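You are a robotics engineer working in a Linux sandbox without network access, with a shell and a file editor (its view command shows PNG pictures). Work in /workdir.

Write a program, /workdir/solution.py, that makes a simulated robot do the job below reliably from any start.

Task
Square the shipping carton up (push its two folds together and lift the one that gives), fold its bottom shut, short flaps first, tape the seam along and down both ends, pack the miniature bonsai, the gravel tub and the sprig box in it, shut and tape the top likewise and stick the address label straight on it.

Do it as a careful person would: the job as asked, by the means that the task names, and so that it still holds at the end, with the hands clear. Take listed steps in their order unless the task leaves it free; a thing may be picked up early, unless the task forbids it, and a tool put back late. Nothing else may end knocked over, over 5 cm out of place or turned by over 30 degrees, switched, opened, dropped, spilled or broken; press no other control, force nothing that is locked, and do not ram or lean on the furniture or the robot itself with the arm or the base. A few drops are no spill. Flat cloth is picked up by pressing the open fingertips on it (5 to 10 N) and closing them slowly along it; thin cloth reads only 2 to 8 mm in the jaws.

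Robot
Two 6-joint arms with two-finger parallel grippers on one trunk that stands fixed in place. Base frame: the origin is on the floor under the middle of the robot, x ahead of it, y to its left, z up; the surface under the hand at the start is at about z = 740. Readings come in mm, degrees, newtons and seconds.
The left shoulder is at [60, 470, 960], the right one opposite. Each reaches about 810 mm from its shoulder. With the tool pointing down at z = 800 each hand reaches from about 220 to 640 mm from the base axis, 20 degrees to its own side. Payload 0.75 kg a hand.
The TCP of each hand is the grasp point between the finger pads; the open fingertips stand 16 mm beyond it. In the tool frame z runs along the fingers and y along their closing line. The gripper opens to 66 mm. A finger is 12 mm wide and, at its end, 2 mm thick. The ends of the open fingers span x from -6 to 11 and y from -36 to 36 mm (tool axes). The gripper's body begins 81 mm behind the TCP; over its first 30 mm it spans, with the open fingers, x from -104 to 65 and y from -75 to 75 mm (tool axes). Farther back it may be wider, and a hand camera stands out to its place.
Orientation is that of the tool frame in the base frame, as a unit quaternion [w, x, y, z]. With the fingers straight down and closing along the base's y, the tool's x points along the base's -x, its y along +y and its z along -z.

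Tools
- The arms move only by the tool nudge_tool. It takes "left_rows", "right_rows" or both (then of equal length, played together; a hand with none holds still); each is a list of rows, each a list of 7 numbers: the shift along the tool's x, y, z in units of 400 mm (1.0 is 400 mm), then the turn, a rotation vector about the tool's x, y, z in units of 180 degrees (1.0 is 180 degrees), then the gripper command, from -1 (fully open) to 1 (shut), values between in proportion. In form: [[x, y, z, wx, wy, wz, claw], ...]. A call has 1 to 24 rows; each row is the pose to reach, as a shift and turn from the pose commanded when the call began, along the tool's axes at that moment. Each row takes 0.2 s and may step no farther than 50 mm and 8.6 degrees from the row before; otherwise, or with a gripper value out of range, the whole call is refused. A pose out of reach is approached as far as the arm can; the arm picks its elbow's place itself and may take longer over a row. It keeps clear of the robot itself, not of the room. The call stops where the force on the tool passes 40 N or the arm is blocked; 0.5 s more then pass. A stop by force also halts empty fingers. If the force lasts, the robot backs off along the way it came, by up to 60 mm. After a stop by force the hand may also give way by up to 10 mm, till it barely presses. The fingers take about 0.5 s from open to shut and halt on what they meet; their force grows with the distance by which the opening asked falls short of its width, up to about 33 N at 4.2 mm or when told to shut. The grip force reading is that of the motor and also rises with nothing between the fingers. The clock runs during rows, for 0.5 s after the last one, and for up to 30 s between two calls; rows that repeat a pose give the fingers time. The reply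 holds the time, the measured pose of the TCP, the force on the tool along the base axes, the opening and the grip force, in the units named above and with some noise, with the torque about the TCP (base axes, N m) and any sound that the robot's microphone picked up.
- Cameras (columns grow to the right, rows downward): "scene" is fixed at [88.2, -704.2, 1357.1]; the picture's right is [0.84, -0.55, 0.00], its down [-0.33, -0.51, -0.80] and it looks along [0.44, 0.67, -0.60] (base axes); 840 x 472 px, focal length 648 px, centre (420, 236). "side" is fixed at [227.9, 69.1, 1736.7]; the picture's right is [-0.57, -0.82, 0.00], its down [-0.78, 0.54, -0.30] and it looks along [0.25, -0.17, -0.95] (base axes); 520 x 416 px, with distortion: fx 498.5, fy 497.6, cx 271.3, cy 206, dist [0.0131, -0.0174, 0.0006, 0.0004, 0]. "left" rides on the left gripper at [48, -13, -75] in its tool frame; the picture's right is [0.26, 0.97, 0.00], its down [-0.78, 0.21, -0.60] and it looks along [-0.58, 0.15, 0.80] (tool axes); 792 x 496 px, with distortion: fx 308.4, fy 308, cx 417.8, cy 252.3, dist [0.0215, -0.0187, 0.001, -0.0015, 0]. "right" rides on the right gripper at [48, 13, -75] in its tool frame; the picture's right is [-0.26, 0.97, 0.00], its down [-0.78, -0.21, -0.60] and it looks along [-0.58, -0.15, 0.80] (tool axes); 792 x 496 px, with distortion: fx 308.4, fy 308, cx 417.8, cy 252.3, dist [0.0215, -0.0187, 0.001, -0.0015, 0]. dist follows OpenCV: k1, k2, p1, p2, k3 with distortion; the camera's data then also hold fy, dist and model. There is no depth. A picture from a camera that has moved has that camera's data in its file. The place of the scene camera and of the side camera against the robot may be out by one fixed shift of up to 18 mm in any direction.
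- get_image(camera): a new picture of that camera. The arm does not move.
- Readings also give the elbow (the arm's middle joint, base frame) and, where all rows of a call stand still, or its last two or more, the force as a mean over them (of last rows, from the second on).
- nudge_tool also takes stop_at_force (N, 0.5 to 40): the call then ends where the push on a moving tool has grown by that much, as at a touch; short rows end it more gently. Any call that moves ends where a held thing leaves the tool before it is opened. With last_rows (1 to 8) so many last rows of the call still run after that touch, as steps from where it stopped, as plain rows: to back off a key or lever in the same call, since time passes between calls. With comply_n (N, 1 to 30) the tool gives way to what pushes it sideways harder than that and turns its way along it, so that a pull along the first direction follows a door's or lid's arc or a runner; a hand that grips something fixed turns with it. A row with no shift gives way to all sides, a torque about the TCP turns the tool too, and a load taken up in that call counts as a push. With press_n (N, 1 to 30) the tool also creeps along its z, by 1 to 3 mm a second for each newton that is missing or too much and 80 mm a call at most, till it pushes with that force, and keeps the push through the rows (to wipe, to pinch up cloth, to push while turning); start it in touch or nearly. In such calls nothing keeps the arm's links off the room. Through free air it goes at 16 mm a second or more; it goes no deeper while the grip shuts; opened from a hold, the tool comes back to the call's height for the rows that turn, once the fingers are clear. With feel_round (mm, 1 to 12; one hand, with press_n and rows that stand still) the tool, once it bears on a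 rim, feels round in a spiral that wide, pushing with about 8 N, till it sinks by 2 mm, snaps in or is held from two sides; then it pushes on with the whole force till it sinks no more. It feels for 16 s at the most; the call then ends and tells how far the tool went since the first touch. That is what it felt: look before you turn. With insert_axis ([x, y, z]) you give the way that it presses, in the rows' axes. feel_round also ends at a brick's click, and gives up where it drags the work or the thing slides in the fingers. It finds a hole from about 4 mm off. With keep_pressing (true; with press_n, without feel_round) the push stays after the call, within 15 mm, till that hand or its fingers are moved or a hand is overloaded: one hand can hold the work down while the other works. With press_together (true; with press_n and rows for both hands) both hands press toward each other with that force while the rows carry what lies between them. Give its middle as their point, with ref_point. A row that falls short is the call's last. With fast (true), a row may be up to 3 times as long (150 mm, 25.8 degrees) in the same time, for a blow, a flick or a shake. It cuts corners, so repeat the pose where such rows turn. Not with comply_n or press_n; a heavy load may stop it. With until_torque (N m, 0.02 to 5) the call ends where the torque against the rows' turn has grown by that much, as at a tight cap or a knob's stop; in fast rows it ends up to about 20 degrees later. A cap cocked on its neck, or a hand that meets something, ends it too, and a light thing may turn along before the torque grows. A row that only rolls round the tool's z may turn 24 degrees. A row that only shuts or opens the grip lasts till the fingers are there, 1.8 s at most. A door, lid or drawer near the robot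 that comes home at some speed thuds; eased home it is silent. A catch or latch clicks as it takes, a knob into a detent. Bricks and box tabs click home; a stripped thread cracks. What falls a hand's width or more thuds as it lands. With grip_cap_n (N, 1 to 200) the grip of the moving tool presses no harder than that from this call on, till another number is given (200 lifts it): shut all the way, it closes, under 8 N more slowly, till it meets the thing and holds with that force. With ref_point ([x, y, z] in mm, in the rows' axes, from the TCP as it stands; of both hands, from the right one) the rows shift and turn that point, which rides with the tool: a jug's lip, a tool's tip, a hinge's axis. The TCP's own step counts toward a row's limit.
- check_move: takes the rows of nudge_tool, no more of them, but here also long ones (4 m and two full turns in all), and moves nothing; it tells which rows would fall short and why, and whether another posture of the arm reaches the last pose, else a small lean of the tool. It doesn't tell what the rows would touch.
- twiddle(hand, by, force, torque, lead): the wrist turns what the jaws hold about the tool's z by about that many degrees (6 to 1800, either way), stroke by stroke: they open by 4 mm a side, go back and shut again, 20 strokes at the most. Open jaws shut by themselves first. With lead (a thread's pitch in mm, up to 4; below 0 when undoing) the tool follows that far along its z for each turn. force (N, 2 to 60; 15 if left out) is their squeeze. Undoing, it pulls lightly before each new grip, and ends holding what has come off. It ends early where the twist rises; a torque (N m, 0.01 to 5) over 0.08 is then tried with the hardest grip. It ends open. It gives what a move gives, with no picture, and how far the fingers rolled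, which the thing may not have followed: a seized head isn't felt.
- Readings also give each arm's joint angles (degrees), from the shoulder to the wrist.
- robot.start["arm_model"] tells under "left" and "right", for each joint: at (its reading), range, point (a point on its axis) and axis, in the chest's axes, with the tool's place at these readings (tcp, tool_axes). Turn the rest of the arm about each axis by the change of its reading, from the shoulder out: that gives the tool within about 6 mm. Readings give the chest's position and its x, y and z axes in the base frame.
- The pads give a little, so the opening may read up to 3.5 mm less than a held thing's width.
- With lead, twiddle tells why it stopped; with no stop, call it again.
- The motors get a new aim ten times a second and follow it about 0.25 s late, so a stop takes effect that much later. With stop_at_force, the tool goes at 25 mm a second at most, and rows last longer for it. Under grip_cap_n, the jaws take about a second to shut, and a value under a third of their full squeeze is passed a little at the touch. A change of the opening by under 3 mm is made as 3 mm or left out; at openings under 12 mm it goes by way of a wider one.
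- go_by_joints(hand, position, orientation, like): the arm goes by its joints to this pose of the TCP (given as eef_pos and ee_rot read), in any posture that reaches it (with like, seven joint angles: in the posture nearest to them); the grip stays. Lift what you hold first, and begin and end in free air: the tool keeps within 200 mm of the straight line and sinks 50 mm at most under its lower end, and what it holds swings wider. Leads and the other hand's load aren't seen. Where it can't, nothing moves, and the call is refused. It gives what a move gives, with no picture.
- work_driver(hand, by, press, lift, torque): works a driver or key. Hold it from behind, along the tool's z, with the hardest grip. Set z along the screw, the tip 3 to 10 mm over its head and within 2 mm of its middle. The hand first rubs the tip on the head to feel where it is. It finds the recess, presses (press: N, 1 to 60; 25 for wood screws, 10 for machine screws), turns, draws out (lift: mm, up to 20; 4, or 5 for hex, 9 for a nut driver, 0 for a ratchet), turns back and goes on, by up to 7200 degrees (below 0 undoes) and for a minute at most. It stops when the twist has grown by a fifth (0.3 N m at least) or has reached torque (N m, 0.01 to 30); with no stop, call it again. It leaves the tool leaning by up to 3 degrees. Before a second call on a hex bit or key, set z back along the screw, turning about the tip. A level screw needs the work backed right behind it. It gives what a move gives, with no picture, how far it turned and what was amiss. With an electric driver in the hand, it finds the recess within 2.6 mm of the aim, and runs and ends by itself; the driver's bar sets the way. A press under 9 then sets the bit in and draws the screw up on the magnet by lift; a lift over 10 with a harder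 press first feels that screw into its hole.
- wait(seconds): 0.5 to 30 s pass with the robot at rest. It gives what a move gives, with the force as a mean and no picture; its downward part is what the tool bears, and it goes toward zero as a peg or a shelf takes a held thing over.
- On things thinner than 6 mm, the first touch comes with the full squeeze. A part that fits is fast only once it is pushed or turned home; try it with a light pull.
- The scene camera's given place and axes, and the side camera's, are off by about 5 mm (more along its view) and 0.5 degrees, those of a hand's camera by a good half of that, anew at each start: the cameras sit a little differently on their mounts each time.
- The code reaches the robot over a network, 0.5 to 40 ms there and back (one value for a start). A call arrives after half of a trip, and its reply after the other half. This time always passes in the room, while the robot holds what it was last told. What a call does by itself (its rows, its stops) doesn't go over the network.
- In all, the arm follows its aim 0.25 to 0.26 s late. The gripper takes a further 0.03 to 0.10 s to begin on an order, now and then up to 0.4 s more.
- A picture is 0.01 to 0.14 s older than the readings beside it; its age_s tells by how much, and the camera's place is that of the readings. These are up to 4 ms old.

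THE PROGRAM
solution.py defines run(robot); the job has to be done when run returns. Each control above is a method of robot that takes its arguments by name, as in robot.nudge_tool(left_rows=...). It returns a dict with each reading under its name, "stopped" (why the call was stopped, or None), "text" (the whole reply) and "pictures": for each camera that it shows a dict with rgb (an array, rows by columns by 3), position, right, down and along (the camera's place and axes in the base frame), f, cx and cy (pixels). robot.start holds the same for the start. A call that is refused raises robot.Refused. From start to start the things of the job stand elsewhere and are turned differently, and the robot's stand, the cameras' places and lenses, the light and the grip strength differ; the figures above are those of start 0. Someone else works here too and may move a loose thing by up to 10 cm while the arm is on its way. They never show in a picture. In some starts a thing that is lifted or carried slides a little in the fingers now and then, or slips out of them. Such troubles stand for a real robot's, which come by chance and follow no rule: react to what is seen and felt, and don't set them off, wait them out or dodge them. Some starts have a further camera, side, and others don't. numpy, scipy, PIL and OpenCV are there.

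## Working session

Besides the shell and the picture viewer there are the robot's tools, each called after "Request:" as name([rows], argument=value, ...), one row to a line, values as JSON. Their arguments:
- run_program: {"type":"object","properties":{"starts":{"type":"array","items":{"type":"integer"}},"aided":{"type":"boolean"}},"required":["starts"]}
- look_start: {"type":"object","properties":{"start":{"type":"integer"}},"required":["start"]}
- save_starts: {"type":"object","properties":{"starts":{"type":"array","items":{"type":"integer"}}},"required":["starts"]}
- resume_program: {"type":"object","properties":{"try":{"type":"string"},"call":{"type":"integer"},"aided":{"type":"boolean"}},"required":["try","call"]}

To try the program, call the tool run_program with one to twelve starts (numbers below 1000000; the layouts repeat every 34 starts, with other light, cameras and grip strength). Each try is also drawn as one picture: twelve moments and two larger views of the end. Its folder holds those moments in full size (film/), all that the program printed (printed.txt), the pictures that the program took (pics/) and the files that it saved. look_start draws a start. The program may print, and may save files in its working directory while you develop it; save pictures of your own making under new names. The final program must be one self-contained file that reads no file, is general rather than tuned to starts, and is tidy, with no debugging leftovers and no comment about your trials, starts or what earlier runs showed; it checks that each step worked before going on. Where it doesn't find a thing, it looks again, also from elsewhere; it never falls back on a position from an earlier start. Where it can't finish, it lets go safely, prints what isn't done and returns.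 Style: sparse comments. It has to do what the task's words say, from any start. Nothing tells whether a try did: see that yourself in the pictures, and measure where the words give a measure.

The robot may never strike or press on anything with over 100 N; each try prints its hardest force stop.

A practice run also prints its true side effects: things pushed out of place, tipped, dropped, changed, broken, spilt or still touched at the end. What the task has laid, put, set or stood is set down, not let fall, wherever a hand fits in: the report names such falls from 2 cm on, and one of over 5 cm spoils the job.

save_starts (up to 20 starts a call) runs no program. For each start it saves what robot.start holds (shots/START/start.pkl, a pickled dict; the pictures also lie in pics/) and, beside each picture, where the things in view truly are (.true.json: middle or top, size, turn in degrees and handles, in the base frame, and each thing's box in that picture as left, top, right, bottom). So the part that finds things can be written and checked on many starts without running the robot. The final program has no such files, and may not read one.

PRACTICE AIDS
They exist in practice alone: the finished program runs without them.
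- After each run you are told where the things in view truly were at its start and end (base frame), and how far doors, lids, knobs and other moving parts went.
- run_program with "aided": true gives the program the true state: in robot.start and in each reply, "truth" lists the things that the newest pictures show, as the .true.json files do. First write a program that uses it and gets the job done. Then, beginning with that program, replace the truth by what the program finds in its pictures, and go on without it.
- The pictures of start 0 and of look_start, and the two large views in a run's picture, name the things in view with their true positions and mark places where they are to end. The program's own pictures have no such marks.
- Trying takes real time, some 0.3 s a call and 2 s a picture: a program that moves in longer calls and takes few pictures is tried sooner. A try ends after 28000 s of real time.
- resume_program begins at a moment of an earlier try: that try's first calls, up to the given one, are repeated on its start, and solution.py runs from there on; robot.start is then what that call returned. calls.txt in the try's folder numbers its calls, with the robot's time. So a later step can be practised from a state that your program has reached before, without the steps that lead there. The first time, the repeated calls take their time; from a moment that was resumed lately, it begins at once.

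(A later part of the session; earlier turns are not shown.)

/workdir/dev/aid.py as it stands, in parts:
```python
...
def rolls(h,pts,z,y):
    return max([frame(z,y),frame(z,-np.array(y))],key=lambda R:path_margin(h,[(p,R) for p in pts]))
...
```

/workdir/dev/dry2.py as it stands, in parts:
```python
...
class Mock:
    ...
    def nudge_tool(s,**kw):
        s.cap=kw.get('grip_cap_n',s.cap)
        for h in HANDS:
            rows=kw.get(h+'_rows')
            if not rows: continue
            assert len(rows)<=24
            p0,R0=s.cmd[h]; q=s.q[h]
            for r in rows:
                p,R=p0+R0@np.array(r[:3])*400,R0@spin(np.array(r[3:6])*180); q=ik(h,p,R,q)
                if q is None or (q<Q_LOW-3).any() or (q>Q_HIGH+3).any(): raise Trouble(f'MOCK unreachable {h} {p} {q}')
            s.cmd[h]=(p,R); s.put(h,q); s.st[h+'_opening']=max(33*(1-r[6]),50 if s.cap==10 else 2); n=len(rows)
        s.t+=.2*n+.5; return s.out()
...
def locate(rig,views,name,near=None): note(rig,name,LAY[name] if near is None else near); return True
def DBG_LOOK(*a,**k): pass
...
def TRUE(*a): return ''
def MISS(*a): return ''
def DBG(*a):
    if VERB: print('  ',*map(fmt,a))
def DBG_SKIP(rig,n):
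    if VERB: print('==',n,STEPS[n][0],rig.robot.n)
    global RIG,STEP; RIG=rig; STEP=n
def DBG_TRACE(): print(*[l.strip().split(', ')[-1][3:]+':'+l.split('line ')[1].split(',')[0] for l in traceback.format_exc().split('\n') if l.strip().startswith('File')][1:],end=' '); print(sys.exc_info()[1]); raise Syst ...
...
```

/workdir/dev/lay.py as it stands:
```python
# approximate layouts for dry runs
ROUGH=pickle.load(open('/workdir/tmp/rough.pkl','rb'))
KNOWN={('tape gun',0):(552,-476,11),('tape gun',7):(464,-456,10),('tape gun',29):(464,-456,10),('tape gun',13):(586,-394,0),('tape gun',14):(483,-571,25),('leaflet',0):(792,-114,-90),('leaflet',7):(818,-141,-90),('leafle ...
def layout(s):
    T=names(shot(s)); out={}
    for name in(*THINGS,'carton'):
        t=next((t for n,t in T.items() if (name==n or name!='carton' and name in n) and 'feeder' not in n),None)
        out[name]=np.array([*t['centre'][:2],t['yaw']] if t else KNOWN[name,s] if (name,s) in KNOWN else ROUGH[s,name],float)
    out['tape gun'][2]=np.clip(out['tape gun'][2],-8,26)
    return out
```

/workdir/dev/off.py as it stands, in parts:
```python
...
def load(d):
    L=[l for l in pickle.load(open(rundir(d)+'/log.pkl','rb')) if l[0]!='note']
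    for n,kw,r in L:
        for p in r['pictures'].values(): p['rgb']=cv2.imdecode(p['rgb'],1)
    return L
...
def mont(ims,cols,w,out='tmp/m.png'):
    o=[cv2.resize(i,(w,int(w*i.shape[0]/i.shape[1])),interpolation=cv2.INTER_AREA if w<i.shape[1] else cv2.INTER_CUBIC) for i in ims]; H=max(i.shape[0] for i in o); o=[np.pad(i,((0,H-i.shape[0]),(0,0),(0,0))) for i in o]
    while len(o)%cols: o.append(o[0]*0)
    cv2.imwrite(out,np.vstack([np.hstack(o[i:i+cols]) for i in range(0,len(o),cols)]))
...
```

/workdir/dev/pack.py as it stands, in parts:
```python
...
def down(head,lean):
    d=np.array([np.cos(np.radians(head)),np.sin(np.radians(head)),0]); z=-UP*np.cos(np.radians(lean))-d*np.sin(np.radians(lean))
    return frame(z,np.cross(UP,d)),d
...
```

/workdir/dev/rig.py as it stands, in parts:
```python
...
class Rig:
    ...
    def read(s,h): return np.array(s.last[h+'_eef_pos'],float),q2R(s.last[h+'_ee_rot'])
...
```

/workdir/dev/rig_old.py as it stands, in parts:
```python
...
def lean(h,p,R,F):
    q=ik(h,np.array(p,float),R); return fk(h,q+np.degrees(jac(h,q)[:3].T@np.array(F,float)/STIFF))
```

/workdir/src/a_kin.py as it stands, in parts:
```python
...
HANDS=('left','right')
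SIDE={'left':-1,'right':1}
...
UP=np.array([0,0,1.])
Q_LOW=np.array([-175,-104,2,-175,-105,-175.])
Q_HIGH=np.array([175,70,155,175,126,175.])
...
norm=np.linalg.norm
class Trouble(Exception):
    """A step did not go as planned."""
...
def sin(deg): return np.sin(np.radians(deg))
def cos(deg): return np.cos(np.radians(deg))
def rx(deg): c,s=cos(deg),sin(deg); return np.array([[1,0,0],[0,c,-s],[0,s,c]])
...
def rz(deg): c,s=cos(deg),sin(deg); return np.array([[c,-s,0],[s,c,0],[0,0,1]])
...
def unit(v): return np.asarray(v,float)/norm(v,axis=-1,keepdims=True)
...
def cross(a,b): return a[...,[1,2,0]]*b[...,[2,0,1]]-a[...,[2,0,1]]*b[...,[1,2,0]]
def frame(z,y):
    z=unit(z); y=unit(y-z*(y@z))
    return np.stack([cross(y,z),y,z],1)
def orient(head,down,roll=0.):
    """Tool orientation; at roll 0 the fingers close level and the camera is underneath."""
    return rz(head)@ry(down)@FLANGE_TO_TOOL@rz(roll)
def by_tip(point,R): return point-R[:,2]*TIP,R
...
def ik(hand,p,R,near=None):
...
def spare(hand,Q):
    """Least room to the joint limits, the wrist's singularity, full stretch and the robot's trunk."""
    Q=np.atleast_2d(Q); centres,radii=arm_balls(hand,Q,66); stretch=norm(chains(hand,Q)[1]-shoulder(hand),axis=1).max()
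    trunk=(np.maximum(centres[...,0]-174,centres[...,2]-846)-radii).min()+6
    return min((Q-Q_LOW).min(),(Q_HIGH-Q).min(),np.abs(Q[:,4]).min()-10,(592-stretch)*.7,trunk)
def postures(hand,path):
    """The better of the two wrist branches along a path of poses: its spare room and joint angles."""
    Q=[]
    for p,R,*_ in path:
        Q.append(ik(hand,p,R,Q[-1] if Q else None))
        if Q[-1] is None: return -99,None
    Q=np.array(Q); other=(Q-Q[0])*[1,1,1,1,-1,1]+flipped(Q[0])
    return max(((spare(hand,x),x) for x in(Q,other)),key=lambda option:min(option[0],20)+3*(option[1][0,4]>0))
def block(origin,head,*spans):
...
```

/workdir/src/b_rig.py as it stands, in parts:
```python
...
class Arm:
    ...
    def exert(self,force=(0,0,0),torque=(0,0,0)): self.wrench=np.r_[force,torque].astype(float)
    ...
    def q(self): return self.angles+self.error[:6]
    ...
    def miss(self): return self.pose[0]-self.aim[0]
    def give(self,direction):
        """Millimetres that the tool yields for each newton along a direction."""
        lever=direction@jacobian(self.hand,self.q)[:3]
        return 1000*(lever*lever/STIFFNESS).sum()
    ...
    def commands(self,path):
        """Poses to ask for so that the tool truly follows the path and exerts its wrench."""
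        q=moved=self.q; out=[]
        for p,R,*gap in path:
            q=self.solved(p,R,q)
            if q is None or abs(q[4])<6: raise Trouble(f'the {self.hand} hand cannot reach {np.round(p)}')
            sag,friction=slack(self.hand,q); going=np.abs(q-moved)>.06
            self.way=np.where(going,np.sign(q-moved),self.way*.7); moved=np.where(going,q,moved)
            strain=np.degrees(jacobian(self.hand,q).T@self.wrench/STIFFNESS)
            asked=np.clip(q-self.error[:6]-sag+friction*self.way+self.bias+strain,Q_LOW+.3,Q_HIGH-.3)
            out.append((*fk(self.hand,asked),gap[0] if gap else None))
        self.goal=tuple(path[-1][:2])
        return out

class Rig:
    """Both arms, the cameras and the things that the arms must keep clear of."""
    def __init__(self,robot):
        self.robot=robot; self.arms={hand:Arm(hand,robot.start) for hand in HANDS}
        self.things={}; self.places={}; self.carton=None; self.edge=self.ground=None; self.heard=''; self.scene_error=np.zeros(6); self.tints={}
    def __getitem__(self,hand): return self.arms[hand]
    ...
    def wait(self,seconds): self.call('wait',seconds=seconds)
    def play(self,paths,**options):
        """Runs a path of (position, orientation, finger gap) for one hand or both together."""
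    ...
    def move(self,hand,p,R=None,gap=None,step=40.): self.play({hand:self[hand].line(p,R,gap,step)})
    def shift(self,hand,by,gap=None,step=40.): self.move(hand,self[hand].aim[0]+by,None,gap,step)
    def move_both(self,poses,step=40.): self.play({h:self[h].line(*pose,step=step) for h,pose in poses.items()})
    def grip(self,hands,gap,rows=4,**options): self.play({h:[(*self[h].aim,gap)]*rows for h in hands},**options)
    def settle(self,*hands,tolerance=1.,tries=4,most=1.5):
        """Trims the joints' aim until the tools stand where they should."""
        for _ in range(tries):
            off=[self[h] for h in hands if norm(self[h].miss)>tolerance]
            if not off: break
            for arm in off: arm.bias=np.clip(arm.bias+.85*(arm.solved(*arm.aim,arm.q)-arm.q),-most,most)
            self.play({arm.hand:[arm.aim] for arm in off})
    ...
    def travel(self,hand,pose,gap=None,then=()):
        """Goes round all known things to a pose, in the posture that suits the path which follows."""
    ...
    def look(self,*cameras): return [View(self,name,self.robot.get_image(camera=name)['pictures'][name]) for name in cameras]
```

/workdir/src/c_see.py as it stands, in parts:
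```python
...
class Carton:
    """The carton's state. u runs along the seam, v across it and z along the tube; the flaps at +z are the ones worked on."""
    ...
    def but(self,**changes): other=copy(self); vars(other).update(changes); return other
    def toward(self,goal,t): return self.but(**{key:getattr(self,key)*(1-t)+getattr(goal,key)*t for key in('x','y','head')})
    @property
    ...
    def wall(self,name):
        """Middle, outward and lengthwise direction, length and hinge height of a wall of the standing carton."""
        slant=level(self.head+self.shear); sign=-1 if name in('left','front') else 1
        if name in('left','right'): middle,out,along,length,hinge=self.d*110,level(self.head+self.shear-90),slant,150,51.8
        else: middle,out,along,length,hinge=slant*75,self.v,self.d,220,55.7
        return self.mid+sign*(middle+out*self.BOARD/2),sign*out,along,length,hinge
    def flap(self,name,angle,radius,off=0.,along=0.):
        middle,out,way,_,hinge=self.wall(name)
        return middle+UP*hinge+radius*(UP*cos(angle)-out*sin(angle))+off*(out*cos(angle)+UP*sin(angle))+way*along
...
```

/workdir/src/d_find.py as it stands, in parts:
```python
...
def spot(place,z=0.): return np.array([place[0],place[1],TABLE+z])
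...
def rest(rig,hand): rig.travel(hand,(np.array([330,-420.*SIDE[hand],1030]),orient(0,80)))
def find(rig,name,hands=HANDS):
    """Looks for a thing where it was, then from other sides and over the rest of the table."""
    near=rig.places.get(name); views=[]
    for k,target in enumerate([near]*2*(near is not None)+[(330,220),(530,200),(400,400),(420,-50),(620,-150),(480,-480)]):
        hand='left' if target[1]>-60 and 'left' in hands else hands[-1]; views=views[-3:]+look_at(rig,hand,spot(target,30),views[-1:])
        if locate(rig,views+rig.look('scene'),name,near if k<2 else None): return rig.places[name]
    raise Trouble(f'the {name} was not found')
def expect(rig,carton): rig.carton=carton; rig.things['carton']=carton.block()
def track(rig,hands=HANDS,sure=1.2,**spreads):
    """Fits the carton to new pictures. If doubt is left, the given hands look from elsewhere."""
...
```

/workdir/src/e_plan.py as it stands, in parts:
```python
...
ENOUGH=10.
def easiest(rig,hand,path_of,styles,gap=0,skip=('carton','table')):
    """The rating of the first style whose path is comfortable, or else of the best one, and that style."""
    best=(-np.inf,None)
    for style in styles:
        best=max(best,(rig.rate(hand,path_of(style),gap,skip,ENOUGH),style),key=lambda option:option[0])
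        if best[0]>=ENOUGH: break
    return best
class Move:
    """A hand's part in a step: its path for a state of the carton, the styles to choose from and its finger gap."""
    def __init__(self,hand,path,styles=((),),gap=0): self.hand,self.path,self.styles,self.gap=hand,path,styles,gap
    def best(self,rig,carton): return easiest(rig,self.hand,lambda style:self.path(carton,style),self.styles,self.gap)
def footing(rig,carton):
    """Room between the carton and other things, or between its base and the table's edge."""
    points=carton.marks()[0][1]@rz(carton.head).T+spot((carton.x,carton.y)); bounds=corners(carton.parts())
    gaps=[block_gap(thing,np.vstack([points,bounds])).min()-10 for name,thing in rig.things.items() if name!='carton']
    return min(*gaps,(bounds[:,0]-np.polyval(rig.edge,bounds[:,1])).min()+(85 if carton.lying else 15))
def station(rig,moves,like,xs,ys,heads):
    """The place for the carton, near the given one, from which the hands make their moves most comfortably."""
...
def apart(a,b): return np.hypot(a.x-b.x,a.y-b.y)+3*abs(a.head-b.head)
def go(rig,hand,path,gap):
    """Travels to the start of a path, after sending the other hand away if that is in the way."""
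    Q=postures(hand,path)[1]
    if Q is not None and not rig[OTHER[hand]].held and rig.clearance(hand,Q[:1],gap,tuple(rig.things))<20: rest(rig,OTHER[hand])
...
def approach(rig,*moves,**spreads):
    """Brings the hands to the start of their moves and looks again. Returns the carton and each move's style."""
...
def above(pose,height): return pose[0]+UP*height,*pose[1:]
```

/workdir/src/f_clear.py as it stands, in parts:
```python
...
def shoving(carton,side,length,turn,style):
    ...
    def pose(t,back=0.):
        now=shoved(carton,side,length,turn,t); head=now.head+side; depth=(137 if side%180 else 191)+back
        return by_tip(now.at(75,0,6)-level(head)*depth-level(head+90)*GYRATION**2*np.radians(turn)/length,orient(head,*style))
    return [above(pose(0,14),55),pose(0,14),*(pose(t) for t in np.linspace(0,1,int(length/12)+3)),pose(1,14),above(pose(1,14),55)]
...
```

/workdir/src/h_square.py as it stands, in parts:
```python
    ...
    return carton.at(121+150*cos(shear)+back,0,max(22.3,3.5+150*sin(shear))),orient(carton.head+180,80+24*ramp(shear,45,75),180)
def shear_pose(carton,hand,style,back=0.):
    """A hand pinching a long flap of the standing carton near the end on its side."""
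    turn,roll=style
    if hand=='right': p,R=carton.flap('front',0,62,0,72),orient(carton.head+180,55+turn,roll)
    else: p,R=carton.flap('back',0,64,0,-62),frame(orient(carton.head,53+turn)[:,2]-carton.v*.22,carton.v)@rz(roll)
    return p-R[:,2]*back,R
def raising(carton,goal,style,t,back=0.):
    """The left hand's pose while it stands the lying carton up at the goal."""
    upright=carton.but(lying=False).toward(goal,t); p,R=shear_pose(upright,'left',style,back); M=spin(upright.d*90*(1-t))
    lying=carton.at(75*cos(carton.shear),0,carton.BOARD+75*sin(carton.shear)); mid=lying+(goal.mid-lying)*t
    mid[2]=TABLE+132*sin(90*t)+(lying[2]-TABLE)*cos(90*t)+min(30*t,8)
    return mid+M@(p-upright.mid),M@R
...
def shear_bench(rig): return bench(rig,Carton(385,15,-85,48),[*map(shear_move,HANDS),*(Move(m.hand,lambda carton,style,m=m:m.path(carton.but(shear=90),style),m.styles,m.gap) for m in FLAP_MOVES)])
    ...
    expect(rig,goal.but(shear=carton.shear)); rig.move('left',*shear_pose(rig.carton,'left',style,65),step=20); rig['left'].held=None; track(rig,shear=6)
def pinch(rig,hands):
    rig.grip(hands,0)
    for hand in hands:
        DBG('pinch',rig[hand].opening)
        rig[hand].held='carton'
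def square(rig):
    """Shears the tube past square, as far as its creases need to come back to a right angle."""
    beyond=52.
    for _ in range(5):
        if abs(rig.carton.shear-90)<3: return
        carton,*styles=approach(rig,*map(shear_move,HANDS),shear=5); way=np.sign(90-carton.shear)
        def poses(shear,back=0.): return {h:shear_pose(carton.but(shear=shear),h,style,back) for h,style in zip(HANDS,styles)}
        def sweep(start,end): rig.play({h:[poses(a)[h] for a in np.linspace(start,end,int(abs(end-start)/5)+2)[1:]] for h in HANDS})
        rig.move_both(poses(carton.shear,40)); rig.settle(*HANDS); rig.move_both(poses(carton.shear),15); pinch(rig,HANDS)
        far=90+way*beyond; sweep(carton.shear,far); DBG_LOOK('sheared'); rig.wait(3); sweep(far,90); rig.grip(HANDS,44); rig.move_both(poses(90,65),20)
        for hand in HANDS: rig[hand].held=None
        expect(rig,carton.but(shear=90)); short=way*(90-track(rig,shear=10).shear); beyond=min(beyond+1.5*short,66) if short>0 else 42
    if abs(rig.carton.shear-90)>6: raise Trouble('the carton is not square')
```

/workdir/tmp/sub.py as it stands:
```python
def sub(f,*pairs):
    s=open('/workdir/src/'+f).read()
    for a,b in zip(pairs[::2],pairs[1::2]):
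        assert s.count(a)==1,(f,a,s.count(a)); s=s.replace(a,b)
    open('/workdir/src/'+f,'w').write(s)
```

```bash
cd /workdir && cat > src/g_flaps.py <<'EOF'

#: Folding the flaps
def ledge_pose(carton,hand,roll,angle,up=0.):
    """Level fingers on the top edge of the short flap on the hand's side."""
    R=orient(carton.head+90+90*SIDE[hand],angle/5,roll*SIDE[hand]); upward=unit(UP-R[:,2]*R[2,2])
    return by_tip(carton.flap(hand,angle,carton.FLAP)+R[:,2]*21+upward*11.2+UP*up,R)
def poke_pose(carton,hand,roll,angle,off=5.):
    """Shut fingertips on the face of the short flap on the hand's side."""
    out=carton.wall(hand)[1]; lean=np.interp(angle,[15,100,135,165],[36,26,15,5]); R=frame(-UP*cos(lean)-out*sin(lean),out)@rz(roll*SIDE[hand]-90)
    return by_tip(carton.flap(hand,angle,np.interp(angle,[50,100,150],[60,45,40]),off,-30*(hand=='right')),R)
def crease_pose(carton,name,roll,angle,back=0.):
    """The left hand pinching the end of a long flap."""
    upward=UP*cos(angle)-carton.wall(name)[1]*sin(angle); R=frame(carton.d*cos(15)-upward*sin(15),cross(upward,carton.d))@rz(roll)
    return carton.flap(name,angle,57,0,-84)-R[:,2]*back,R
def ledge_move(hand): return Move(hand,lambda carton,roll:[ledge_pose(carton,hand,roll,*at) for at in((0,40),(0,0),(60,0))],(90,-90))
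def poke_move(hand):
    def path(carton,roll):
        first=max(15,getattr(carton,hand)-11)
        return [above(poke_pose(carton,hand,roll,first,20),45),*(poke_pose(carton,hand,roll,a) for a in np.linspace(first,150,3))]
    return Move(hand,path,(-60,-90,-120,120,90,60))
def crease_move(name,goal=None):
    def path(carton,roll):
        first=getattr(carton,name); last=carton.toward(goal or carton,1)
        return [*(crease_pose(carton,name,roll,first,back) for back in(65,0)),*(crease_pose(last,name,roll,*at) for at in((first,0),(35,0),(70,0),(40,65)))]
    return Move('left',path,(0,180),40)
FLAP_MOVES=[*map(ledge_move,HANDS),*map(poke_move,HANDS),crease_move('back'),crease_move('front')]
def pinch(rig,hands):
    rig.grip(hands,0); DBG('pinch',[rig[hand].opening for hand in hands])
    for hand in hands: rig[hand].held='carton'
    if min(rig[hand].opening for hand in hands)<1: raise Trouble('a flap was missed')
def start_short_flaps(rig):
    """Presses the upright short flaps down by their top edges, which does not skew the carton."""
    for _ in range(3):
        hands=[hand for hand in HANDS if getattr(rig.carton,hand)<17]
        if not hands: return
        carton,*rolls=approach(rig,*map(ledge_move,HANDS))
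        def at(angle,up): return {hand:ledge_pose(carton,hand,roll,angle,up) for hand,roll in zip(HANDS,rolls)}
        rig.move_both(at(0,6)); rig.settle(*HANDS)
        for angle in(0,8,16,26,40,60): rig.move_both(at(angle,-5 if angle else -2),4)
        DBG_LOOK('edge'); rig.play({hand:[at(*step)[hand] for step in((50,4),(40,4),(30,4),(20,4),(10,40))] for hand in HANDS})
        expect(rig,carton.but(left=26,right=26)); track(rig,left=15,right=15)
    raise Trouble('the short flaps did not bend')
def fold_short_flaps(rig):
    """Overbends the short flaps. The right hand then keeps its flap down, as the contents do not let that one go far."""
    start_short_flaps(rig); hands=HANDS; most={'left':150,'right':110 if rig.carton.closed_below else 150}
    for attempt in range(3):
        carton,*rolls=approach(rig,*map(poke_move,hands)); rolls=dict(zip(hands,rolls)); first={hand:max(15,getattr(carton,hand)-11) for hand in hands}
        def arc(hand,start,end): return [poke_pose(carton,hand,rolls[hand],a) for a in np.linspace(start,end,8)]
        rig.move_both({hand:poke_pose(carton,hand,rolls[hand],first[hand],20) for hand in hands}); rig.settle(*hands)
        for start,end in((15,60),(60,100),(100,150)):
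            for hand in hands: rig[hand].exert(carton.wall(hand)[1]*2*(end>100)-UP*2*(end>60))
            rig.play({hand:arc(hand,*np.clip([start,end],first[hand],most[hand])) for hand in hands})
        DBG_LOOK('over'); rig.wait(15+7*attempt); rig['left'].exert(); rig['right'].exert(-UP*2); rig['right'].held='carton'
        rig.play({hand:arc(hand,most[hand]-5,70 if hand=='left' else 94) for hand in hands}); rig.shift('left',UP*110-carton.d*20)
        expect(rig,carton.but(left=86,right=94)); hands=('left',)
        if track(rig,hands,left=15).left>82: return
    if rig.carton.left<76: raise Trouble('the left short flap does not stay down')
def crease(rig,name,goal=None):
    """Bends a long flap inward until it stays half shut; first it may carry the carton by that flap."""
    for attempt in range(3):
        carton,roll=approach(rig,crease_move(name,goal)); first=getattr(carton,name); left=rig['left']
        def arc(start,end): return {'left':[crease_pose(carton,name,roll,a) for a in np.linspace(start,end,7)[1:]]}
        rig.move('left',*crease_pose(carton,name,roll,first,50)); rig.settle('left'); rig.move('left',*crease_pose(carton,name,roll,first),step=15); rig.settle('left'); pinch(rig,['left'])
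        if goal:
            rig.play({'left':[crease_pose(carton.toward(goal,t),name,roll,first) for t in np.linspace(0,1,int(apart(carton,goal)/18)+2)[1:]]})
            carton=carton.toward(goal,1); expect(rig,carton); rig.settle('left'); goal=None
        angles=np.linspace(first,70+4*attempt,4)
        for start,end in zip(angles,angles[1:]): left.exert(-UP*8,cross(carton.wall(name)[1],UP)*(.6-.46*sin(end))); rig.play(arc(start,end))
        DBG_LOOK('creased'); rig.wait(15); left.exert(); rig.play(arc(end,40)); rig.grip(['left'],24); left.held=None
        rig.move('left',*crease_pose(carton,name,roll,40,65),step=15); expect(rig,carton.but(**{name:39}))
        if getattr(track(rig,('left',),**{name:15}),name)>31: return
    raise Trouble(f'the {name} flap does not stay bent')
def hold_pose(carton,height):
    """The left hand's fingers lying along the seam, their undersides on the edges of the long flaps."""
    R=orient(carton.head,15)
    return carton.at(-100,0,55.7+height)+R[:,2]*48-R[:,0]*25,R
def press_pose(carton,u,v,turn,down,up=0.):
    R=orient(carton.head+turn,down)
    return by_tip(carton.at(u,v,carton.TOP+1+up)-R[:,0]*6,R)
HOLD_MOVE=Move('left',lambda carton,_:[*(hold_pose(carton,height) for height in(100,50,0)),press_pose(carton,-55,0,0,45),press_pose(carton,-52,57,-42,48)],gap=66)
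def hold_shut(rig):
    """Gathers both long flaps under the left hand's fingers and keeps them down."""
    carton,_=approach(rig,HOLD_MOVE); left=rig['left']; force=0.
    rig.move('left',*hold_pose(carton,75)); rig.settle('left'); rig.move('left',*hold_pose(carton,53),step=8); left.held='carton'
    rig.play({'left':[(*hold_pose(carton,51),gap) for gap in(56,46,36,26,20,20)]})
    for _ in range(14):
        p,R=left.pose; height=(p-R[:,2]*48+R[:,0]*25-carton.mid)[2]-55.7; force=np.clip(force+left.miss[2]/left.give(UP),0,22); DBG('hold',height,force,MISS('left'))
        if height<5: break
        left.exert(-UP*force)
        if height<43 and left.gap: rig.grip(['left'],0,2)
        rig.play({'left':[hold_pose(carton,height-t*(7 if left.gap else 12)) for t in(.5,1)]})
    else: raise Trouble('the long flaps did not go down')
    left.exert(-UP*np.clip(force,6,10))
    for down,gap in((19,24),(45,30)): rig.move('left',*press_pose(carton,-55,0,0,down),gap)
    expect(rig,carton.but(left=90,right=90,front=90,back=90)); track(rig,('right',),front=10,back=10)
    if min(rig.carton.front,rig.carton.back)<80: raise Trouble('the long flaps are not both down')
EOF
cat > src/i_tape.py <<'EOF'

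#: Taping
ROLLER=np.array([144,-50,0.])
GUN_GRIP=np.array([-45,-17,-5,45,0,0.])
GUN_BALLS=np.array([(-130,-17,0,20),(-90,-17,0,20),(41,10,0,62),(100,-20,0,35),(140,-40,0,32)],float)
def tool_on_gun(grip):
    """The tool's pose in the gun's axes, from the grip's position, pitch, roll and yaw."""
    return grip[:3],rz(grip[5])@rx(grip[4])@orient(0,grip[3],180)
def gun_pose(carton,grip,u,z,swing,v=0.):
    """The tool's pose with the roller at a point and the gun swung about the roller's axis."""
    ahead,side=carton.d*cos(swing)-UP*sin(swing),carton.d*sin(swing)+UP*cos(swing); G=np.stack([ahead,side,cross(ahead,side)],1); p,R=tool_on_gun(grip)
    return carton.at(u,v,z)+G@(p-ROLLER),G@R
def on_gun(rig,point): (p,R),(q,Q)=rig['right'].pose,tool_on_gun(rig.gun); return p+R@Q.T@(point-q)
ON_TOP=Carton.TOP+12
STROKE_MOVE=Move('right',lambda carton,_:[gun_pose(carton,GUN_GRIP,*key) for key in((150,92,130),(142,12,141),(103,ON_TOP,124),(-10,ON_TOP,90),(-104,ON_TOP,54),(-130,ON_TOP,34),(-126,10,32))],skip=('tape gun',))
def gun_grasp(place,style,up=0.):
    p,R=tool_on_gun(np.array([-42,-17,2,*style,0]))
    return spot(place,29+up)+rz(place[2])@p,rz(place[2])@R
def take_gun(rig):
    right=rig['right']
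    for _ in range(4):
        place=rig.places['tape gun']; style=easiest(rig,'right',lambda style:[gun_grasp(place,style,up) for up in(150,60,0)],[(pitch,roll) for roll in(0,-6,6,-12,12) for pitch in range(50,86,7)],50,('tape gun','table'))[1]
        go(rig,'right',[gun_grasp(place,style,up) for up in(80,0,150)],50); rig.settle('right',tolerance=2,tries=1)
        if not locate(rig,rig.look('right','scene'),'tape gun',place): find(rig,'tape gun',('right',))
        elif norm(rig.places['tape gun']-place)<15: break
    else: raise Trouble('the tape gun does not stay in one place')
    place=rig.places['tape gun']; DBG('gun',place,style,TRUE('tape gun')); rig.move('right',*gun_grasp(place,style,35)); rig.settle('right'); rig.move('right',*gun_grasp(place,style),step=12); rig.settle('right'); rig.grip(['right'],0,5)
    DBG('opening',right.opening)
    if not 10<right.opening<30: raise Trouble('the tape gun was missed')
    right.held='tape gun'; rig.gun=GUN_GRIP; del rig.things['tape gun']; p,R=tool_on_gun(rig.gun); right.load=(np.c_[(GUN_BALLS[:,:3]-p)@R,GUN_BALLS[:,3]],)
    right.exert(UP*3); rig.move('right',*gun_grasp(place,style,150),step=15)
def show_gun(rig):
    carton=rig.carton
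    rig.travel('right',gun_pose(carton,rig.gun,170,97,120),None,STROKE_MOVE.path(carton,())); rig['right'].exert(UP*3); DBG_LOOK('a',TRUE('tape gun'),cam='right'); rig.look('left','scene')
    rig.move('right',*gun_pose(carton,rig.gun,60,102,115)); rig.settle('right',most=3); DBG_LOOK('b',TRUE('tape gun'),cam='right'); rig.look('left','scene')
EOF
python3 - <<'EOF'
exec(open('tmp/sub.py').read())
sub('e_plan.py',"gap=0): self.hand,self.path,self.styles,self.gap=hand,path,styles,gap","gap=0,skip=()): self.hand,self.path,self.styles,self.gap,self.skip=hand,path,styles,gap,skip",
"self.styles,self.gap)\n","self.styles,self.gap,('carton','table',*self.skip))\n")
s=open('src/h_square.py').read(); a=s.index('def pinch('); b=s.index('def square('); open('src/h_square.py','w').write(s[:a]+s[b:])
sub('h_square.py',"def shear_pose(carton,hand,style,back=0.):","def shear_pose(carton,hand,style,back=0.,askew=0.):","-carton.v*.22","-carton.v*askew",
"shear_pose(upright,'left',style,back)","shear_pose(upright,'left',style,back,.22*(1-t))",
"beyond=52.","beyond=50.; goal=shear_bench(rig)","<3: return","<3.5: return",
"""        def poses(shear,back=0.): return {h:shear_pose(carton.but(shear=shear),h,style,back) for h,style in zip(HANDS,styles)}
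        def sweep(start,end): rig.play({h:[poses(a)[h] for a in np.linspace(start,end,int(abs(end-start)/5)+2)[1:]] for h in HANDS})
        rig.move_both(poses(carton.shear,40)); rig.settle(*HANDS); rig.move_both(poses(carton.shear),15); pinch(rig,HANDS)
        far=90+way*beyond; sweep(carton.shear,far); DBG_LOOK('sheared'); rig.wait(3); sweep(far,90); rig.grip(HANDS,44); rig.move_both(poses(90,65),20)
        for hand in HANDS: rig[hand].held=None
        expect(rig,carton.but(shear=90));""","""        def poses(state,back=0.): return {h:shear_pose(state,h,style,back) for h,style in zip(HANDS,styles)}
        def sweep(start,end): rig.play({h:[poses(start.toward(end,t))[h] for t in np.linspace(0,1,int(abs(end.shear-start.shear)/5)+2)[1:]] for h in HANDS})
        rig.move_both(poses(carton,40)); rig.settle(*HANDS); rig.move_both(poses(carton),15); pinch(rig,HANDS); far,upright=goal.but(shear=90+way*beyond),goal.but(shear=90)
        sweep(carton,far); DBG_LOOK('sheared'); rig.wait(3); sweep(far,upright); rig.settle(*HANDS,tolerance=2,tries=2); rig.grip(HANDS,44); rig.move_both(poses(upright,65),20)
        for hand in HANDS: rig[hand].held=None
        expect(rig,upright);""",
"upright=carton.but(lying=False).toward(goal,t)","upright=carton.but(lying=False).toward(goal.but(shear=carton.shear),t)")
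sub('c_see.py',"for key in('x','y','head')})","for key in('x','y','head','shear')})")
sub('f_clear.py',"now.at(75,0,6)","now.at(75,0,4.5)","(137 if side%180 else 191)","(136 if side%180 else 188)")
sub('b_rig.py',"self.carton=None;","self.carton=self.gun=None;")
EOF
cat > src/y_run.py <<'EOF'

#: The job
def taping_place(rig,moves=()):
    return station(rig,[crease_move('front'),HOLD_MOVE,STROKE_MOVE,*moves],rig.carton.but(x=375,y=-165,head=-50,shear=90),range(345,466,15),range(-210,-104,15),range(-65,-34,5))
def fold_long_flaps(rig):
    crease(rig,'back'); right=rig['right']; right.exert(); right.held=None; rig.shift('right',UP*60+rig.carton.d*25); rest(rig,'right')
    expect(rig,rig.carton.but(right=85)); track(rig,right=15,back=10); crease(rig,'front',taping_place(rig).but(shear=rig.carton.shear))
STEPS=(('find the things',survey),('make room',make_room),('push the carton into reach',bring_flat),('open the carton',open_tube),('stand it up',stand_up),('square it',square),
 ('short',fold_short_flaps),('long',fold_long_flaps),('hold',hold_shut),('gun',take_gun),('show',show_gun))
def run(robot):
    rig=Rig(robot)
    for number,(name,step) in enumerate(STEPS):
        if DBG_SKIP(rig,number): continue
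        try: step(rig)
        except Trouble as trouble:
            DBG_TRACE()
            print('Trouble:',trouble); return
EOF
python3 dev/dry2.py 0 -v 2>&1 | grep -v "track\|opening\|pinch\|hold " | tail -12; ./bd 99 081_start0 4
```

```text
   pin 
   under 
== 4 stand it up 134
   station <385,15,-85.0 s48.0 0,0,0,0> 77 10,10,10,10,10,10,10,10
== 5 square it 149
   station <385,15,-85.0 s48.0 0,0,0,0> 77 10,10,10,10,10,10,10,10
== 6 short 166
== 7 long 195
   station <375,-165,-50.0 s90.0 86,85,0,39> 9.2 10,10,10
== 9 gun 271
   gun 552,-476,11 71,0 
take_gun:29 the tape gun was missed
resume 081_start0 call 200
```

```bash
cd /workdir && python3 - <<'EOF'
exec(open('tmp/sub.py').read())
sub('e_plan.py',"skip=('carton','table')):","skip=('carton','table'),enough=ENOUGH):","gap,skip,ENOUGH)","gap,skip,enough)","best[0]>=ENOUGH: break","best[0]>=enough: break")
sub('i_tape.py',"[(pitch,roll) for roll in(0,-6,6,-12,12) for pitch in range(50,86,7)],50,('tape gun','table'))[1]","sorted(product(range(50,86,5),(0,-6,6,-12,12)),key=lambda style:style[0]+1.5*abs(style[1])),50,('tape gun','table'),2)[1]")
s=open('dev/dry2.py').read(); s=s.replace("50 if s.cap==10 else 2)","50 if s.cap==10 else 20 if h=='right' and RIG.carton and RIG.carton.front>80 else 2)"); open('dev/dry2.py','w').write(s)
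EOF
python3 dev/dry2.py 0 -v 2>&1 | tail -6; ./bd 99 081_start0 4
```

```text
   track 3 <375,-165,-50.0 s90.0 90,90,90,90> 100 0 
== 9 gun 271
   gun 552,-476,11 50,0 
   opening 20
== 10 show 285
ok 292 calls 99 pics 457 s, cpu 7
resume 081_start0 call 200
```

Request:
resume_program(try="081_start0", call=200, aided=true)

```text
start 0: the program ran to its end; ended at 554 s after 212 calls; force stops 0; side effects: post carton back bottom is still touched; post carton front bottom is still touched; post gun is still touched; picture: runs/082_start0/film.png
truly, at the start (base frame, mm): shipping carton middle [378.0, -83.0, 742.0], turned -62.0 degrees; miniature bonsai middle [362.0, 198.0, 783.0], turned 145.0 degrees; shipping carton inside top [334.0, -106.0, 818.0], turned -62.0 degrees; gravel tub middle [288.0, 104.0, 771.0], turned -175.0 degrees; sprig box middle [497.0, 205.0, 757.0], turned 128.0 degrees; address label middle [607.0, 207.0, 815.0], turned -89.0 degrees; shipping carton left bottom flap middle [282.0, -94.0, 748.0], turned to 0.0 degrees (shut 90.0, open 0.0); shipping carton front bottom flap middle [294.0, -127.0, 742.0], turned to 0.0 degrees (shut 90.0, open 0.0); shipping carton left wall middle [361.0, -52.0, 748.0], turned to 2.0 degrees (shut 90.0, open 0.0); shipping carton back bottom flap middle [364.0, -260.0, 751.0], turned to 0.0 degrees (shut 90.0, open 0.0); shipping carton back wall middle [447.0, -216.0, 751.0], turned to 178.0 degrees (shut 90.0, open 0.0); shipping carton right bottom flap middle [384.0, -289.0, 744.0], turned to -0.0 degrees (shut 90.0, open 0.0); shipping carton right wall middle [464.0, -247.0, 744.0], turned to 2.0 degrees (shut 90.0, open 0.0); shipping carton left top flap middle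 [441.0, -11.0, 748.0], turned to 0.0 degrees (shut 90.0, open 0.0); shipping carton front top flap middle [461.0, -40.0, 742.0], turned to 0.0 degrees (shut 90.0, open 0.0); label feeder middle [633.0, 208.0, 777.0], turned -89.0 degrees
truly, at the end (base frame, mm): shipping carton middle [241.0, -236.0, 871.0], turned -59.0 degrees; miniature bonsai middle [364.0, 307.0, 783.0], turned 159.0 degrees; shipping carton inside top [306.0, -196.0, 922.0], turned -59.0 degrees; gravel tub middle [304.0, 459.0, 771.0], turned -119.0 degrees; sprig box middle [494.0, 309.0, 757.0], turned 139.0 degrees; address label middle [607.0, 207.0, 815.0], turned -89.0 degrees; shipping carton left bottom flap middle [268.0, -136.0, 923.0], turned to 90.0 degrees (shut 90.0, open 0.0); red tape gun middle [406.0, -342.0, 1088.0], turned 131.0 degrees; shipping carton front bottom flap middle [273.0, -216.0, 927.0], turned to 90.0 degrees (shut 90.0, open 0.0); shipping carton back bottom flap middle [342.0, -182.0, 928.0], turned to 90.3 degrees (shut 90.0, open 0.0); shipping carton left wall middle [252.0, -103.0, 870.0], turned to 87.4 degrees (shut 90.0, open 0.0); shipping carton back wall middle [376.0, -163.0, 873.0], turned to 92.6 degrees (shut 90.0, open 0.0); shipping carton right bottom flap middle [346.0, -262.0, 925.0], turned to 90.0 degrees (shut 90.0, open 0.0); shipping carton left top flap middle [254.0, -105.0, 780.0], turned to 1.0 degrees (shut 90.0, open 0.0); shipping carton right wall middle [366.0, -296.0, 874.0], turned to 87.4 degrees (shut 90.0, open 0.0); shipping carton front top flap middle [244.0, -236.0, 777.0], turned to 1.6 degrees (shut 90.0, open 0.0)
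truly, parts that move: shipping carton left bottom flap turns from 90 (shut) to 0 (open) degrees: 0 at the start, 0 to 140.9 on the way, 90 at the end; shipping carton front bottom flap turns from 90 (shut) to 0 (open) degrees: 0 at the start, -4.1 to 90.3 on the way, 90 at the end; shipping carton left wall turns from 90 (shut) to 0 (open) degrees: 2 at the start, 2 to 134.1 on the way, 87.4 at the end; shipping carton back bottom flap turns from 90 (shut) to 0 (open) degrees: 0 at the start, -6.8 to 90.3 on the way, 90.3 at the end; shipping carton back wall turns from 90 (shut) to 0 (open) degrees: 178 at the start, 45.9 to 178 on the way, 92.6 at the end; shipping carton right bottom flap turns from 90 (shut) to 0 (open) degrees: -0 at the start, -1.6 to 141.3 on the way, 90 at the end; shipping carton right wall turns from 90 (shut) to 0 (open) degrees: 2 at the start, 2 to 134.1 on the way, 87.4 at the end; shipping carton left top flap turns from 90 (shut) to 0 (open) degrees: 0 at the start, 0 to 14.4 on the way, 1 at the end
```

```bash
cd /workdir && ./out "" . 150
```

```text
# runs/082_start0
== 4 stand it up #200
200 station <385,15,-85.0 s48.0 0,0,0,0> 77 10,10,10,10,10,10,10,10
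207 track 3 <479,-44,-82.2 s48.7L 0,0,0,0> 95 0.9 |T 480,-50 y-82 t0 kb-1 lw50 rb1
211 pinch 2.6
218 track 3 <382,5,-86.7 s52.2 0,-1.2,-1.3,0.7> 94 0.9 |T 384,2 y-87 t90 ft1 lw53 rb1
== 5 square it #218
218 station <385,15,-85.0 s48.0 0,0,0,0> 77 10,10,10,10,10,10,10,10
223 track 3 <382,4,-86.8 s52.4 2.2,0.9,-0.3,1> 94 0.8 |T 384,2 y-87 t90 lw53 rb1
230 pinch 2.2,2.2
232 sheared l:-0.8,-4.2,2 r:-6,5.7,0.5 |T 382,14 y-83 t90 lw134 rb-1
239 track 3 <384,15,-84.6 s90.3 2.8,-1.9,0.2,0.7> 92 0.7 |T 386,13 y-85 t90 lw90 rb-2
== 6 short #239
244 track 3 <384,16,-84.5 s90.2 3.7,0.5,0.2,-0.6> 97 1 |T 386,13 y-85 t90 lw90 rb-2
255 edge l:3.7,0.3,8.3 r:3.4,1,7.8 |T 388,13.5 y-85 t90 kt2 lb57 lw90 rb57
259 track 3 <383,15,-84.0 s90.0 28,28,5.4,0.1> 95 1 |T 386,13 y-85 t90 ft2 lb26 lw90 rb26
264 track 3 <385,15,-84.6 s90.2 26,26,4.3,0.8> 83 0.6 |T 386,13 y-85 t90 ft2 lb26 lw90 rb26
270 over l:-1.9,-4.6,1.3 r:-1.4,3.8,2.5 |T 384,14 y-85 t90 fb-4 ft3 lb141 lw90 rb141
276 track 3 <385,15,-84.6 s89.9 87,93,-6,0.6> 92 0.6 |T 386,13.5 y-85 t90 fb-2 ft2 lb85 lw90 rb93
== 7 long #276
284 track 3 <385,15,-84.1 s88.9 87,93,-8.4,-0.8> 75 0.6 |T 386,13.5 y-85 t90 fb-2 ft2 lb85 lw90 rb92
287 pinch 2.2
291 creased l:1.3,0,-0.9 r:1.8,-0.5,-0.6 |T 388,13.5 y-85 t90 kb70 fb-2 lb88 lw89 rb90
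298 track 3 <383,15,-84.8 s88.0 87,90,-1.7,40> 68 0.5 |T 386,13 y-85 t90 kb40 fb-2 ft1 lb85 lw88 rb88
303 track 3 <383,15,-84.7 s88.7 87,85,-1.7,40> 65 0.9 |T 386,13 y-85 t90 kb40 kt1 fb-2 ft1 lb85 lw88 rb88
303 station <375,-165,-50.0 s90.0 87,85,-1.7,40> 5.5 10,10,10
312 track 3 <384,15,-84.6 s89.0 87,85,-1.5,41> 82 0.9 |T 386,13 y-85 t90 kb40 kt1 fb-2 ft1 lb85 lw88 rb88
320 pinch 2.2
329 creased l:-57,-19.8,-0.5 r:-1.7,-0.2,-0.6 |T 314,-210 y-65 t87 kb40 fb65 lb89 lt14 lw87 rb88
336 track 3 <310,-200,-59.3 s87.9 87,86,28,41> 94 0.6 |T 312,-202 y-59 t90 kb40 kt1 fb29 lb88 lt1 lw88 rb88
347 track 3 <309,-201,-59.0 s87.6 87,86,30,40> 95 0.5 |T 312,-202 y-59 t90 kb40 fb29 lb88 lt1 lw88 rb88
354 pinch 2.2
358 creased l:-7.3,-0.3,-1.8 r:-1.9,-1.1,-0.1 |T 302,-205 y-60 t89 kb40 fb73 ft3 lb89 lt1 lw87 rb88
365 track 3 <311,-201,-57.9 s87.5 87,86,41,40> 95 0.4 |T 314,-202 y-58 t90 kb40 kt2 fb41 ft1 lb88 lt1 lw88 rb88
== 8 hold #365
369 track 3 <312,-201,-57.7 s87.5 87,86,41,42> 88 0.7 |T 314,-202 y-58 t90 kb40 kt2 fb41 ft1 lb88 lt1 lw88 rb88
373 hold 55 0.9 l:-0.3,-0.6,4.2
374 hold 55 2.5 l:-0.4,-0.6,7.2
375 hold 52 3.5 l:-1.1,-0.8,4.3
376 hold 46 3.4 l:-1.8,-0.3,0
377 hold 43 4.4 l:-1.2,-0.6,4.3
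379 hold 31 4.3 l:-2.3,-0.4,-0.4
380 hold 21 4.8 l:-3.4,-1.6,2.6
381 hold 9.3 4.9 l:-2.2,-0.8,0.1
382 hold 1.6 5.8 l:-1.6,-0.8,4.5
387 track 3 <310,-198,-57.5 s86.9 90,90,89,88> 74 0.7 |T 308,-199 y-59 t89 kb90 kt3 fb90 ft2 lb90 lt1 lw87 rb90
== 9 gun #387
390 gun 553,-473,11.3 50,0 |T 552,-476,769 y11 t0
398 opening 22
== 10 show #399
402 a |T 468,-443,1064 y131 t86 l:0.1,-1.4,0.1 r:0.6,-1.8,-8.2 |T 308,-200 y-59 t89 kb90 kt3 fb90 ft2 lb90 lt1 lw87 rb90
410 b |T 406,-342,1088 y131 t87 l:0.1,-1.5,0.1 r:0.7,-1.2,0.9 |T 308,-200 y-59 t89 kb90 kt3 fb90 ft2 lb90 lt1 lw87 rb90
end 412 None
```

```bash
cd /workdir && ls runs/082_start0/pics | tr '\n' ' ' | cut -c1-1200; python3 - <<'EOF'
exec(open('dev/off.py').read())
L=load('082'); ims=[]
for i,(n,kw,r) in enumerate(L):
    if 112<=i<=131:
        if n=='get_image' and 'scene' in r['pictures']: ims.append(r['pictures']['scene']['rgb'][...,::-1].copy())
        if 'left_eef_pos' in r and n!='get_image': print(i+200,n,len(kw.get('left_rows',[])),r['left_eef_pos'],r['left_force'],r['left_joint angles'],r.get('heard'))
mont(ims,2,700)
EOF
```

```text
232_right.json 232_right.png 238_scene.json 238_scene.png 239_left.json 239_left.png 240_right.json 240_right.png 249_scene.json 249_scene.png 250_left.json 250_left.png 251_right.json 251_right.png 254_scene.json 254_scene.png 255_left.json 255_left.png 256_right.json 256_right.png 265_scene.json 265_scene.png 270_scene.json 270_scene.png 271_left.json 271_left.png 272_right.json 272_right.png 275_scene.json 275_scene.png 276_left.json 276_left.png 277_right.json 277_right.png 288_scene.json 288_scene.png 290_scene.json 290_scene.png 291_left.json 291_left.png 292_right.json 292_right.png 295_scene.json 295_scene.png 296_left.json 296_left.png 297_right.json 297_right.png 303_scene.json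 303_scene.png 308_scene.json 308_scene.png 309_left.json 309_left.png 310_right.json 310_right.png 316_scene.json 316_scene.png 317_left.json 317_left.png 318_right.json 318_right.png 325_scene.json 325_scene.png 330_scene.json 330_scene.png 331_left.json 331_left.png 332_right.json 332_right.png 335_scene.json 335_scene.png 336_left.json 336_left.png 337_right.json 337_right.png 344_scene.json 344_scene.png 345_left.json 345_left.png 346_right.json 346_right.png 363_scene.json 363_scene.png 368_sc
313 nudge_tool 1 [294.7, 145.3, 993.1] [-1.6, 1.2, 2.0] [32.5, -3.6, 0.0, 139.3, 108.2, 51.2, -139.1] None
314 nudge_tool 1 [295.5, 143.3, 992.8] [-1.3, 2.1, -1.8] [33.0, -3.6, 0.0, 139.1, 108.9, 50.3, -138.8] None
315 nudge_tool 1 [295.3, 143.3, 992.6] [-0.3, 0.7, -1.2] [33.0, -3.6, 0.0, 139.1, 108.7, 50.3, -138.6] None
316 nudge_tool 1 [293.4, 143.3, 995.2] [0.2, -0.3, -2.6] [32.8, -3.8, 0.0, 139.1, 108.3, 51.2, -138.6] None
317 nudge_tool 1 [295.2, 144.1, 994.2] [1.1, 0.5, 1.0] [32.8, -3.8, 0.0, 139.2, 108.8, 50.6, -138.9] None
318 nudge_tool 4 [300.2, 97.2, 981.1] [-2.1, 2.5, 1.5] [40.3, 3.4, 0.0, 133.5, 116.8, 46.3, -143.3] None
319 nudge_tool 1 [299.9, 95.6, 980.7] [-2.7, 3.6, 1.0] [40.5, 3.6, 0.0, 133.3, 117.1, 46.3, -143.4] None
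320 nudge_tool 4 [299.3, 95.3, 980.8] [-1.1, -0.8, 0.2] [40.5, 3.7, 0.0, 133.3, 117.0, 46.6, -143.2] None
321 nudge_tool 16 [162.2, -197.0, 1037.1] [0.3, 6.6, 0.5] [80.4, 32.8, 0.0, 86.0, 174.2, 29.6, -174.6] None
322 nudge_tool 1 [158.5, -199.9, 1040.7] [-0.3, 5.9, 0.2] [80.8, 33.2, 0.0, 85.3, 174.2, 30.1, -174.7] None
323 nudge_tool 1 [155.4, -200.4, 1042.0] [2.5, -5.5, -2.2] [81.1, 33.2, 0.0, 85.3, 174.4, 30.6, -175.0] None
324 nudge_tool 1 [154.3, -199.6, 1042.2] [2.9, -8.2, -2.2] [81.2, 33.0, 0.0, 85.6, 175.0, 30.7, -175.3] None
325 nudge_tool 1 [154.1, -199.4, 1042.3] [3.6, -4.7, -2.8] [81.3, 32.8, 0.0, 85.6, 175.0, 30.1, -175.4] None
326 nudge_tool 6 [190.0, -165.6, 973.9] [1.0, -7.0, -1.3] [77.8, 31.4, 0.0, 93.6, 174.9, 23.7, -174.9] None
327 nudge_tool 6 [217.0, -146.5, 967.5] [-3.0, -5.5, 12.0] [74.9, 30.4, 0.0, 97.5, 174.1, 27.3, -153.2] None
328 nudge_tool 6 [245.1, -130.9, 940.3] [-2.7, -4.2, 11.6] [71.7, 33.9, 0.0, 100.6, 173.9, 37.3, -116.6] None
330 wait 0 [245.5, -130.0, 939.3] [-2.8, -4.5, 11.1] [71.7, 34.0, 0.0, 100.7, 173.9, 37.6, -116.4] None
331 nudge_tool 9 [226.9, -146.2, 973.3] [0.5, 0.2, -2.9] [74.1, 30.0, 0.0, 96.6, 174.5, 25.7, -164.8] None
```

View /workdir/tmp/m.png

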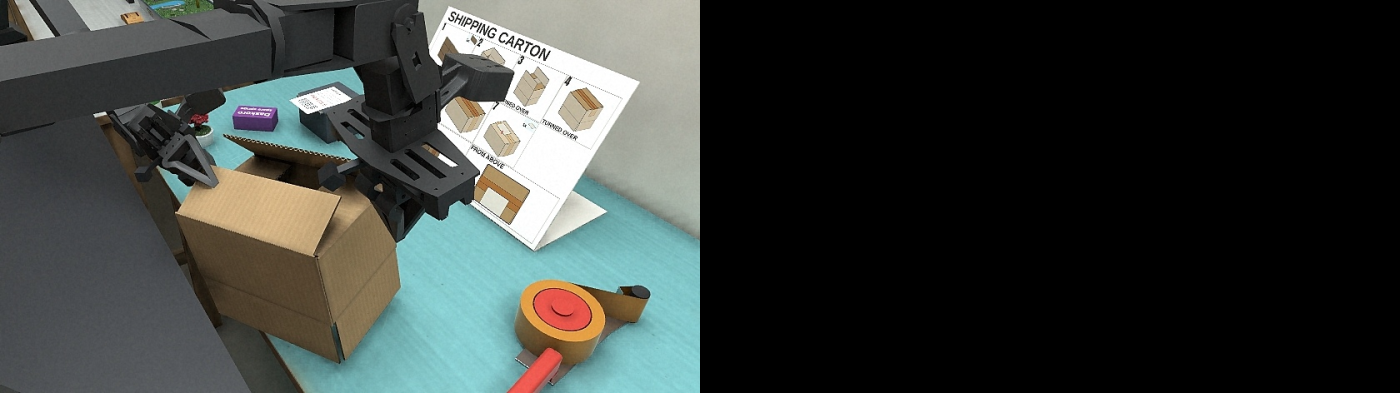

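```bash
cd /workdir && python3 - <<'EOF'
exec(open('tmp/sub.py').read())
sub('a_kin.py','''    Q=[]
    for p,R,*_ in path:
        Q.append(ik(hand,p,R,Q[-1] if Q else None))
        if Q[-1] is None: return -99,None
    Q=np.array(Q); other''','''    Q=[ik(hand,p,R) for p,R,*_ in path]
    if any(q is None for q in Q): return -99,None
    Q=np.unwrap(Q,period=360,axis=0); other''',
'''    return min((Q-Q_LOW).min(),(Q_HIGH-Q).min(),np.abs(Q[:,4]).min()-10,''','''    bend=np.abs(Q[:,4])*cos(np.gradient(Q[:,3])/2 if len(Q)>1 else 0)
    return min((Q-Q_LOW).min(),(Q_HIGH-Q).min(),bend.min()-10,''')
sub('a_kin.py',"bend=np.abs(Q[:,4])*cos(np.gradient(Q[:,3])/2 if len(Q)>1 else 0)","lean=np.abs(Q[:,4:5])*np.c_[cos(Q[:,3]),sin(Q[:,3])]; bend=norm(np.linspace(lean,np.vstack([lean[1:],lean[-1]]),6),axis=-1)")
sub('b_rig.py',"if q is None or abs(q[4])<6: raise","if q is None or abs(q[4])<6 or (q<Q_LOW-6).any() or (q>Q_HIGH+6).any(): raise")
sub('g_flaps.py',"""*(crease_pose(carton,name,roll,first,back) for back in(65,0)),""","""crease_pose(carton,name,roll,first,65),*(crease_pose(carton.toward(last,t),name,roll,first) for t in(0,.33,.66)),""")
sub('e_plan.py',"(85 if carton.lying else 15)","(85 if carton.lying else 3)")
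sub('y_run.py',"[crease_move('front'),HOLD_MOVE","[carry_move(rig.carton),HOLD_MOVE")
sub('g_flaps.py',"FLAP_MOVES=","def carry_move(start): return Move('left',lambda carton,roll:crease_move('front',carton).path(start,roll),(0,180),40)\nFLAP_MOVES=")
EOF
python3 - <<'EOF'
exec(open('/workdir/dev/off.py').read())
L=load('082'); ims=[]
for i,(n,kw,r) in enumerate(L):
    if i>=200 and n=='get_image':
        (c,p),=r['pictures'].items(); ims.append(p['rgb'][...,::-1].copy())
mont(ims,3,600)
EOF
python3 dev/dry2.py 0 -v 2>&1 | grep "station\|ok\|:[0-9]* "
```

```text
0: == 0 find the things 0
   station <385,15,-85.0 s48.0 0,0,0,0> 65 10,10,10,10,10,10,10,10
   station <480,-50,-85.0 s2.0L 0,0,0,0> 51 9.3,10,9.5,10,10
   station <480,-53,-85.0 s2.0L 0,0,0,0> 51 9.3,10,10,10,9.3
   station <385,15,-85.0 s48.0 0,0,0,0> 65 10,10,10,10,10,10,10,10
   station <480,-53,-85.0 s2.0L 0,0,0,0> 51 9.3,10,10,10,9.3
   station <385,15,-85.0 s48.0 0,0,0,0> 65 10,10,10,10,10,10,10,10
   station <385,15,-85.0 s48.0 0,0,0,0> 65 10,10,10,10,10,10,10,10
   station <390,-165,-45.0 s90.0 86,85,0,39> 9.7 10,10,10
ok 288 calls 99 pics 455 s, cpu 7
```

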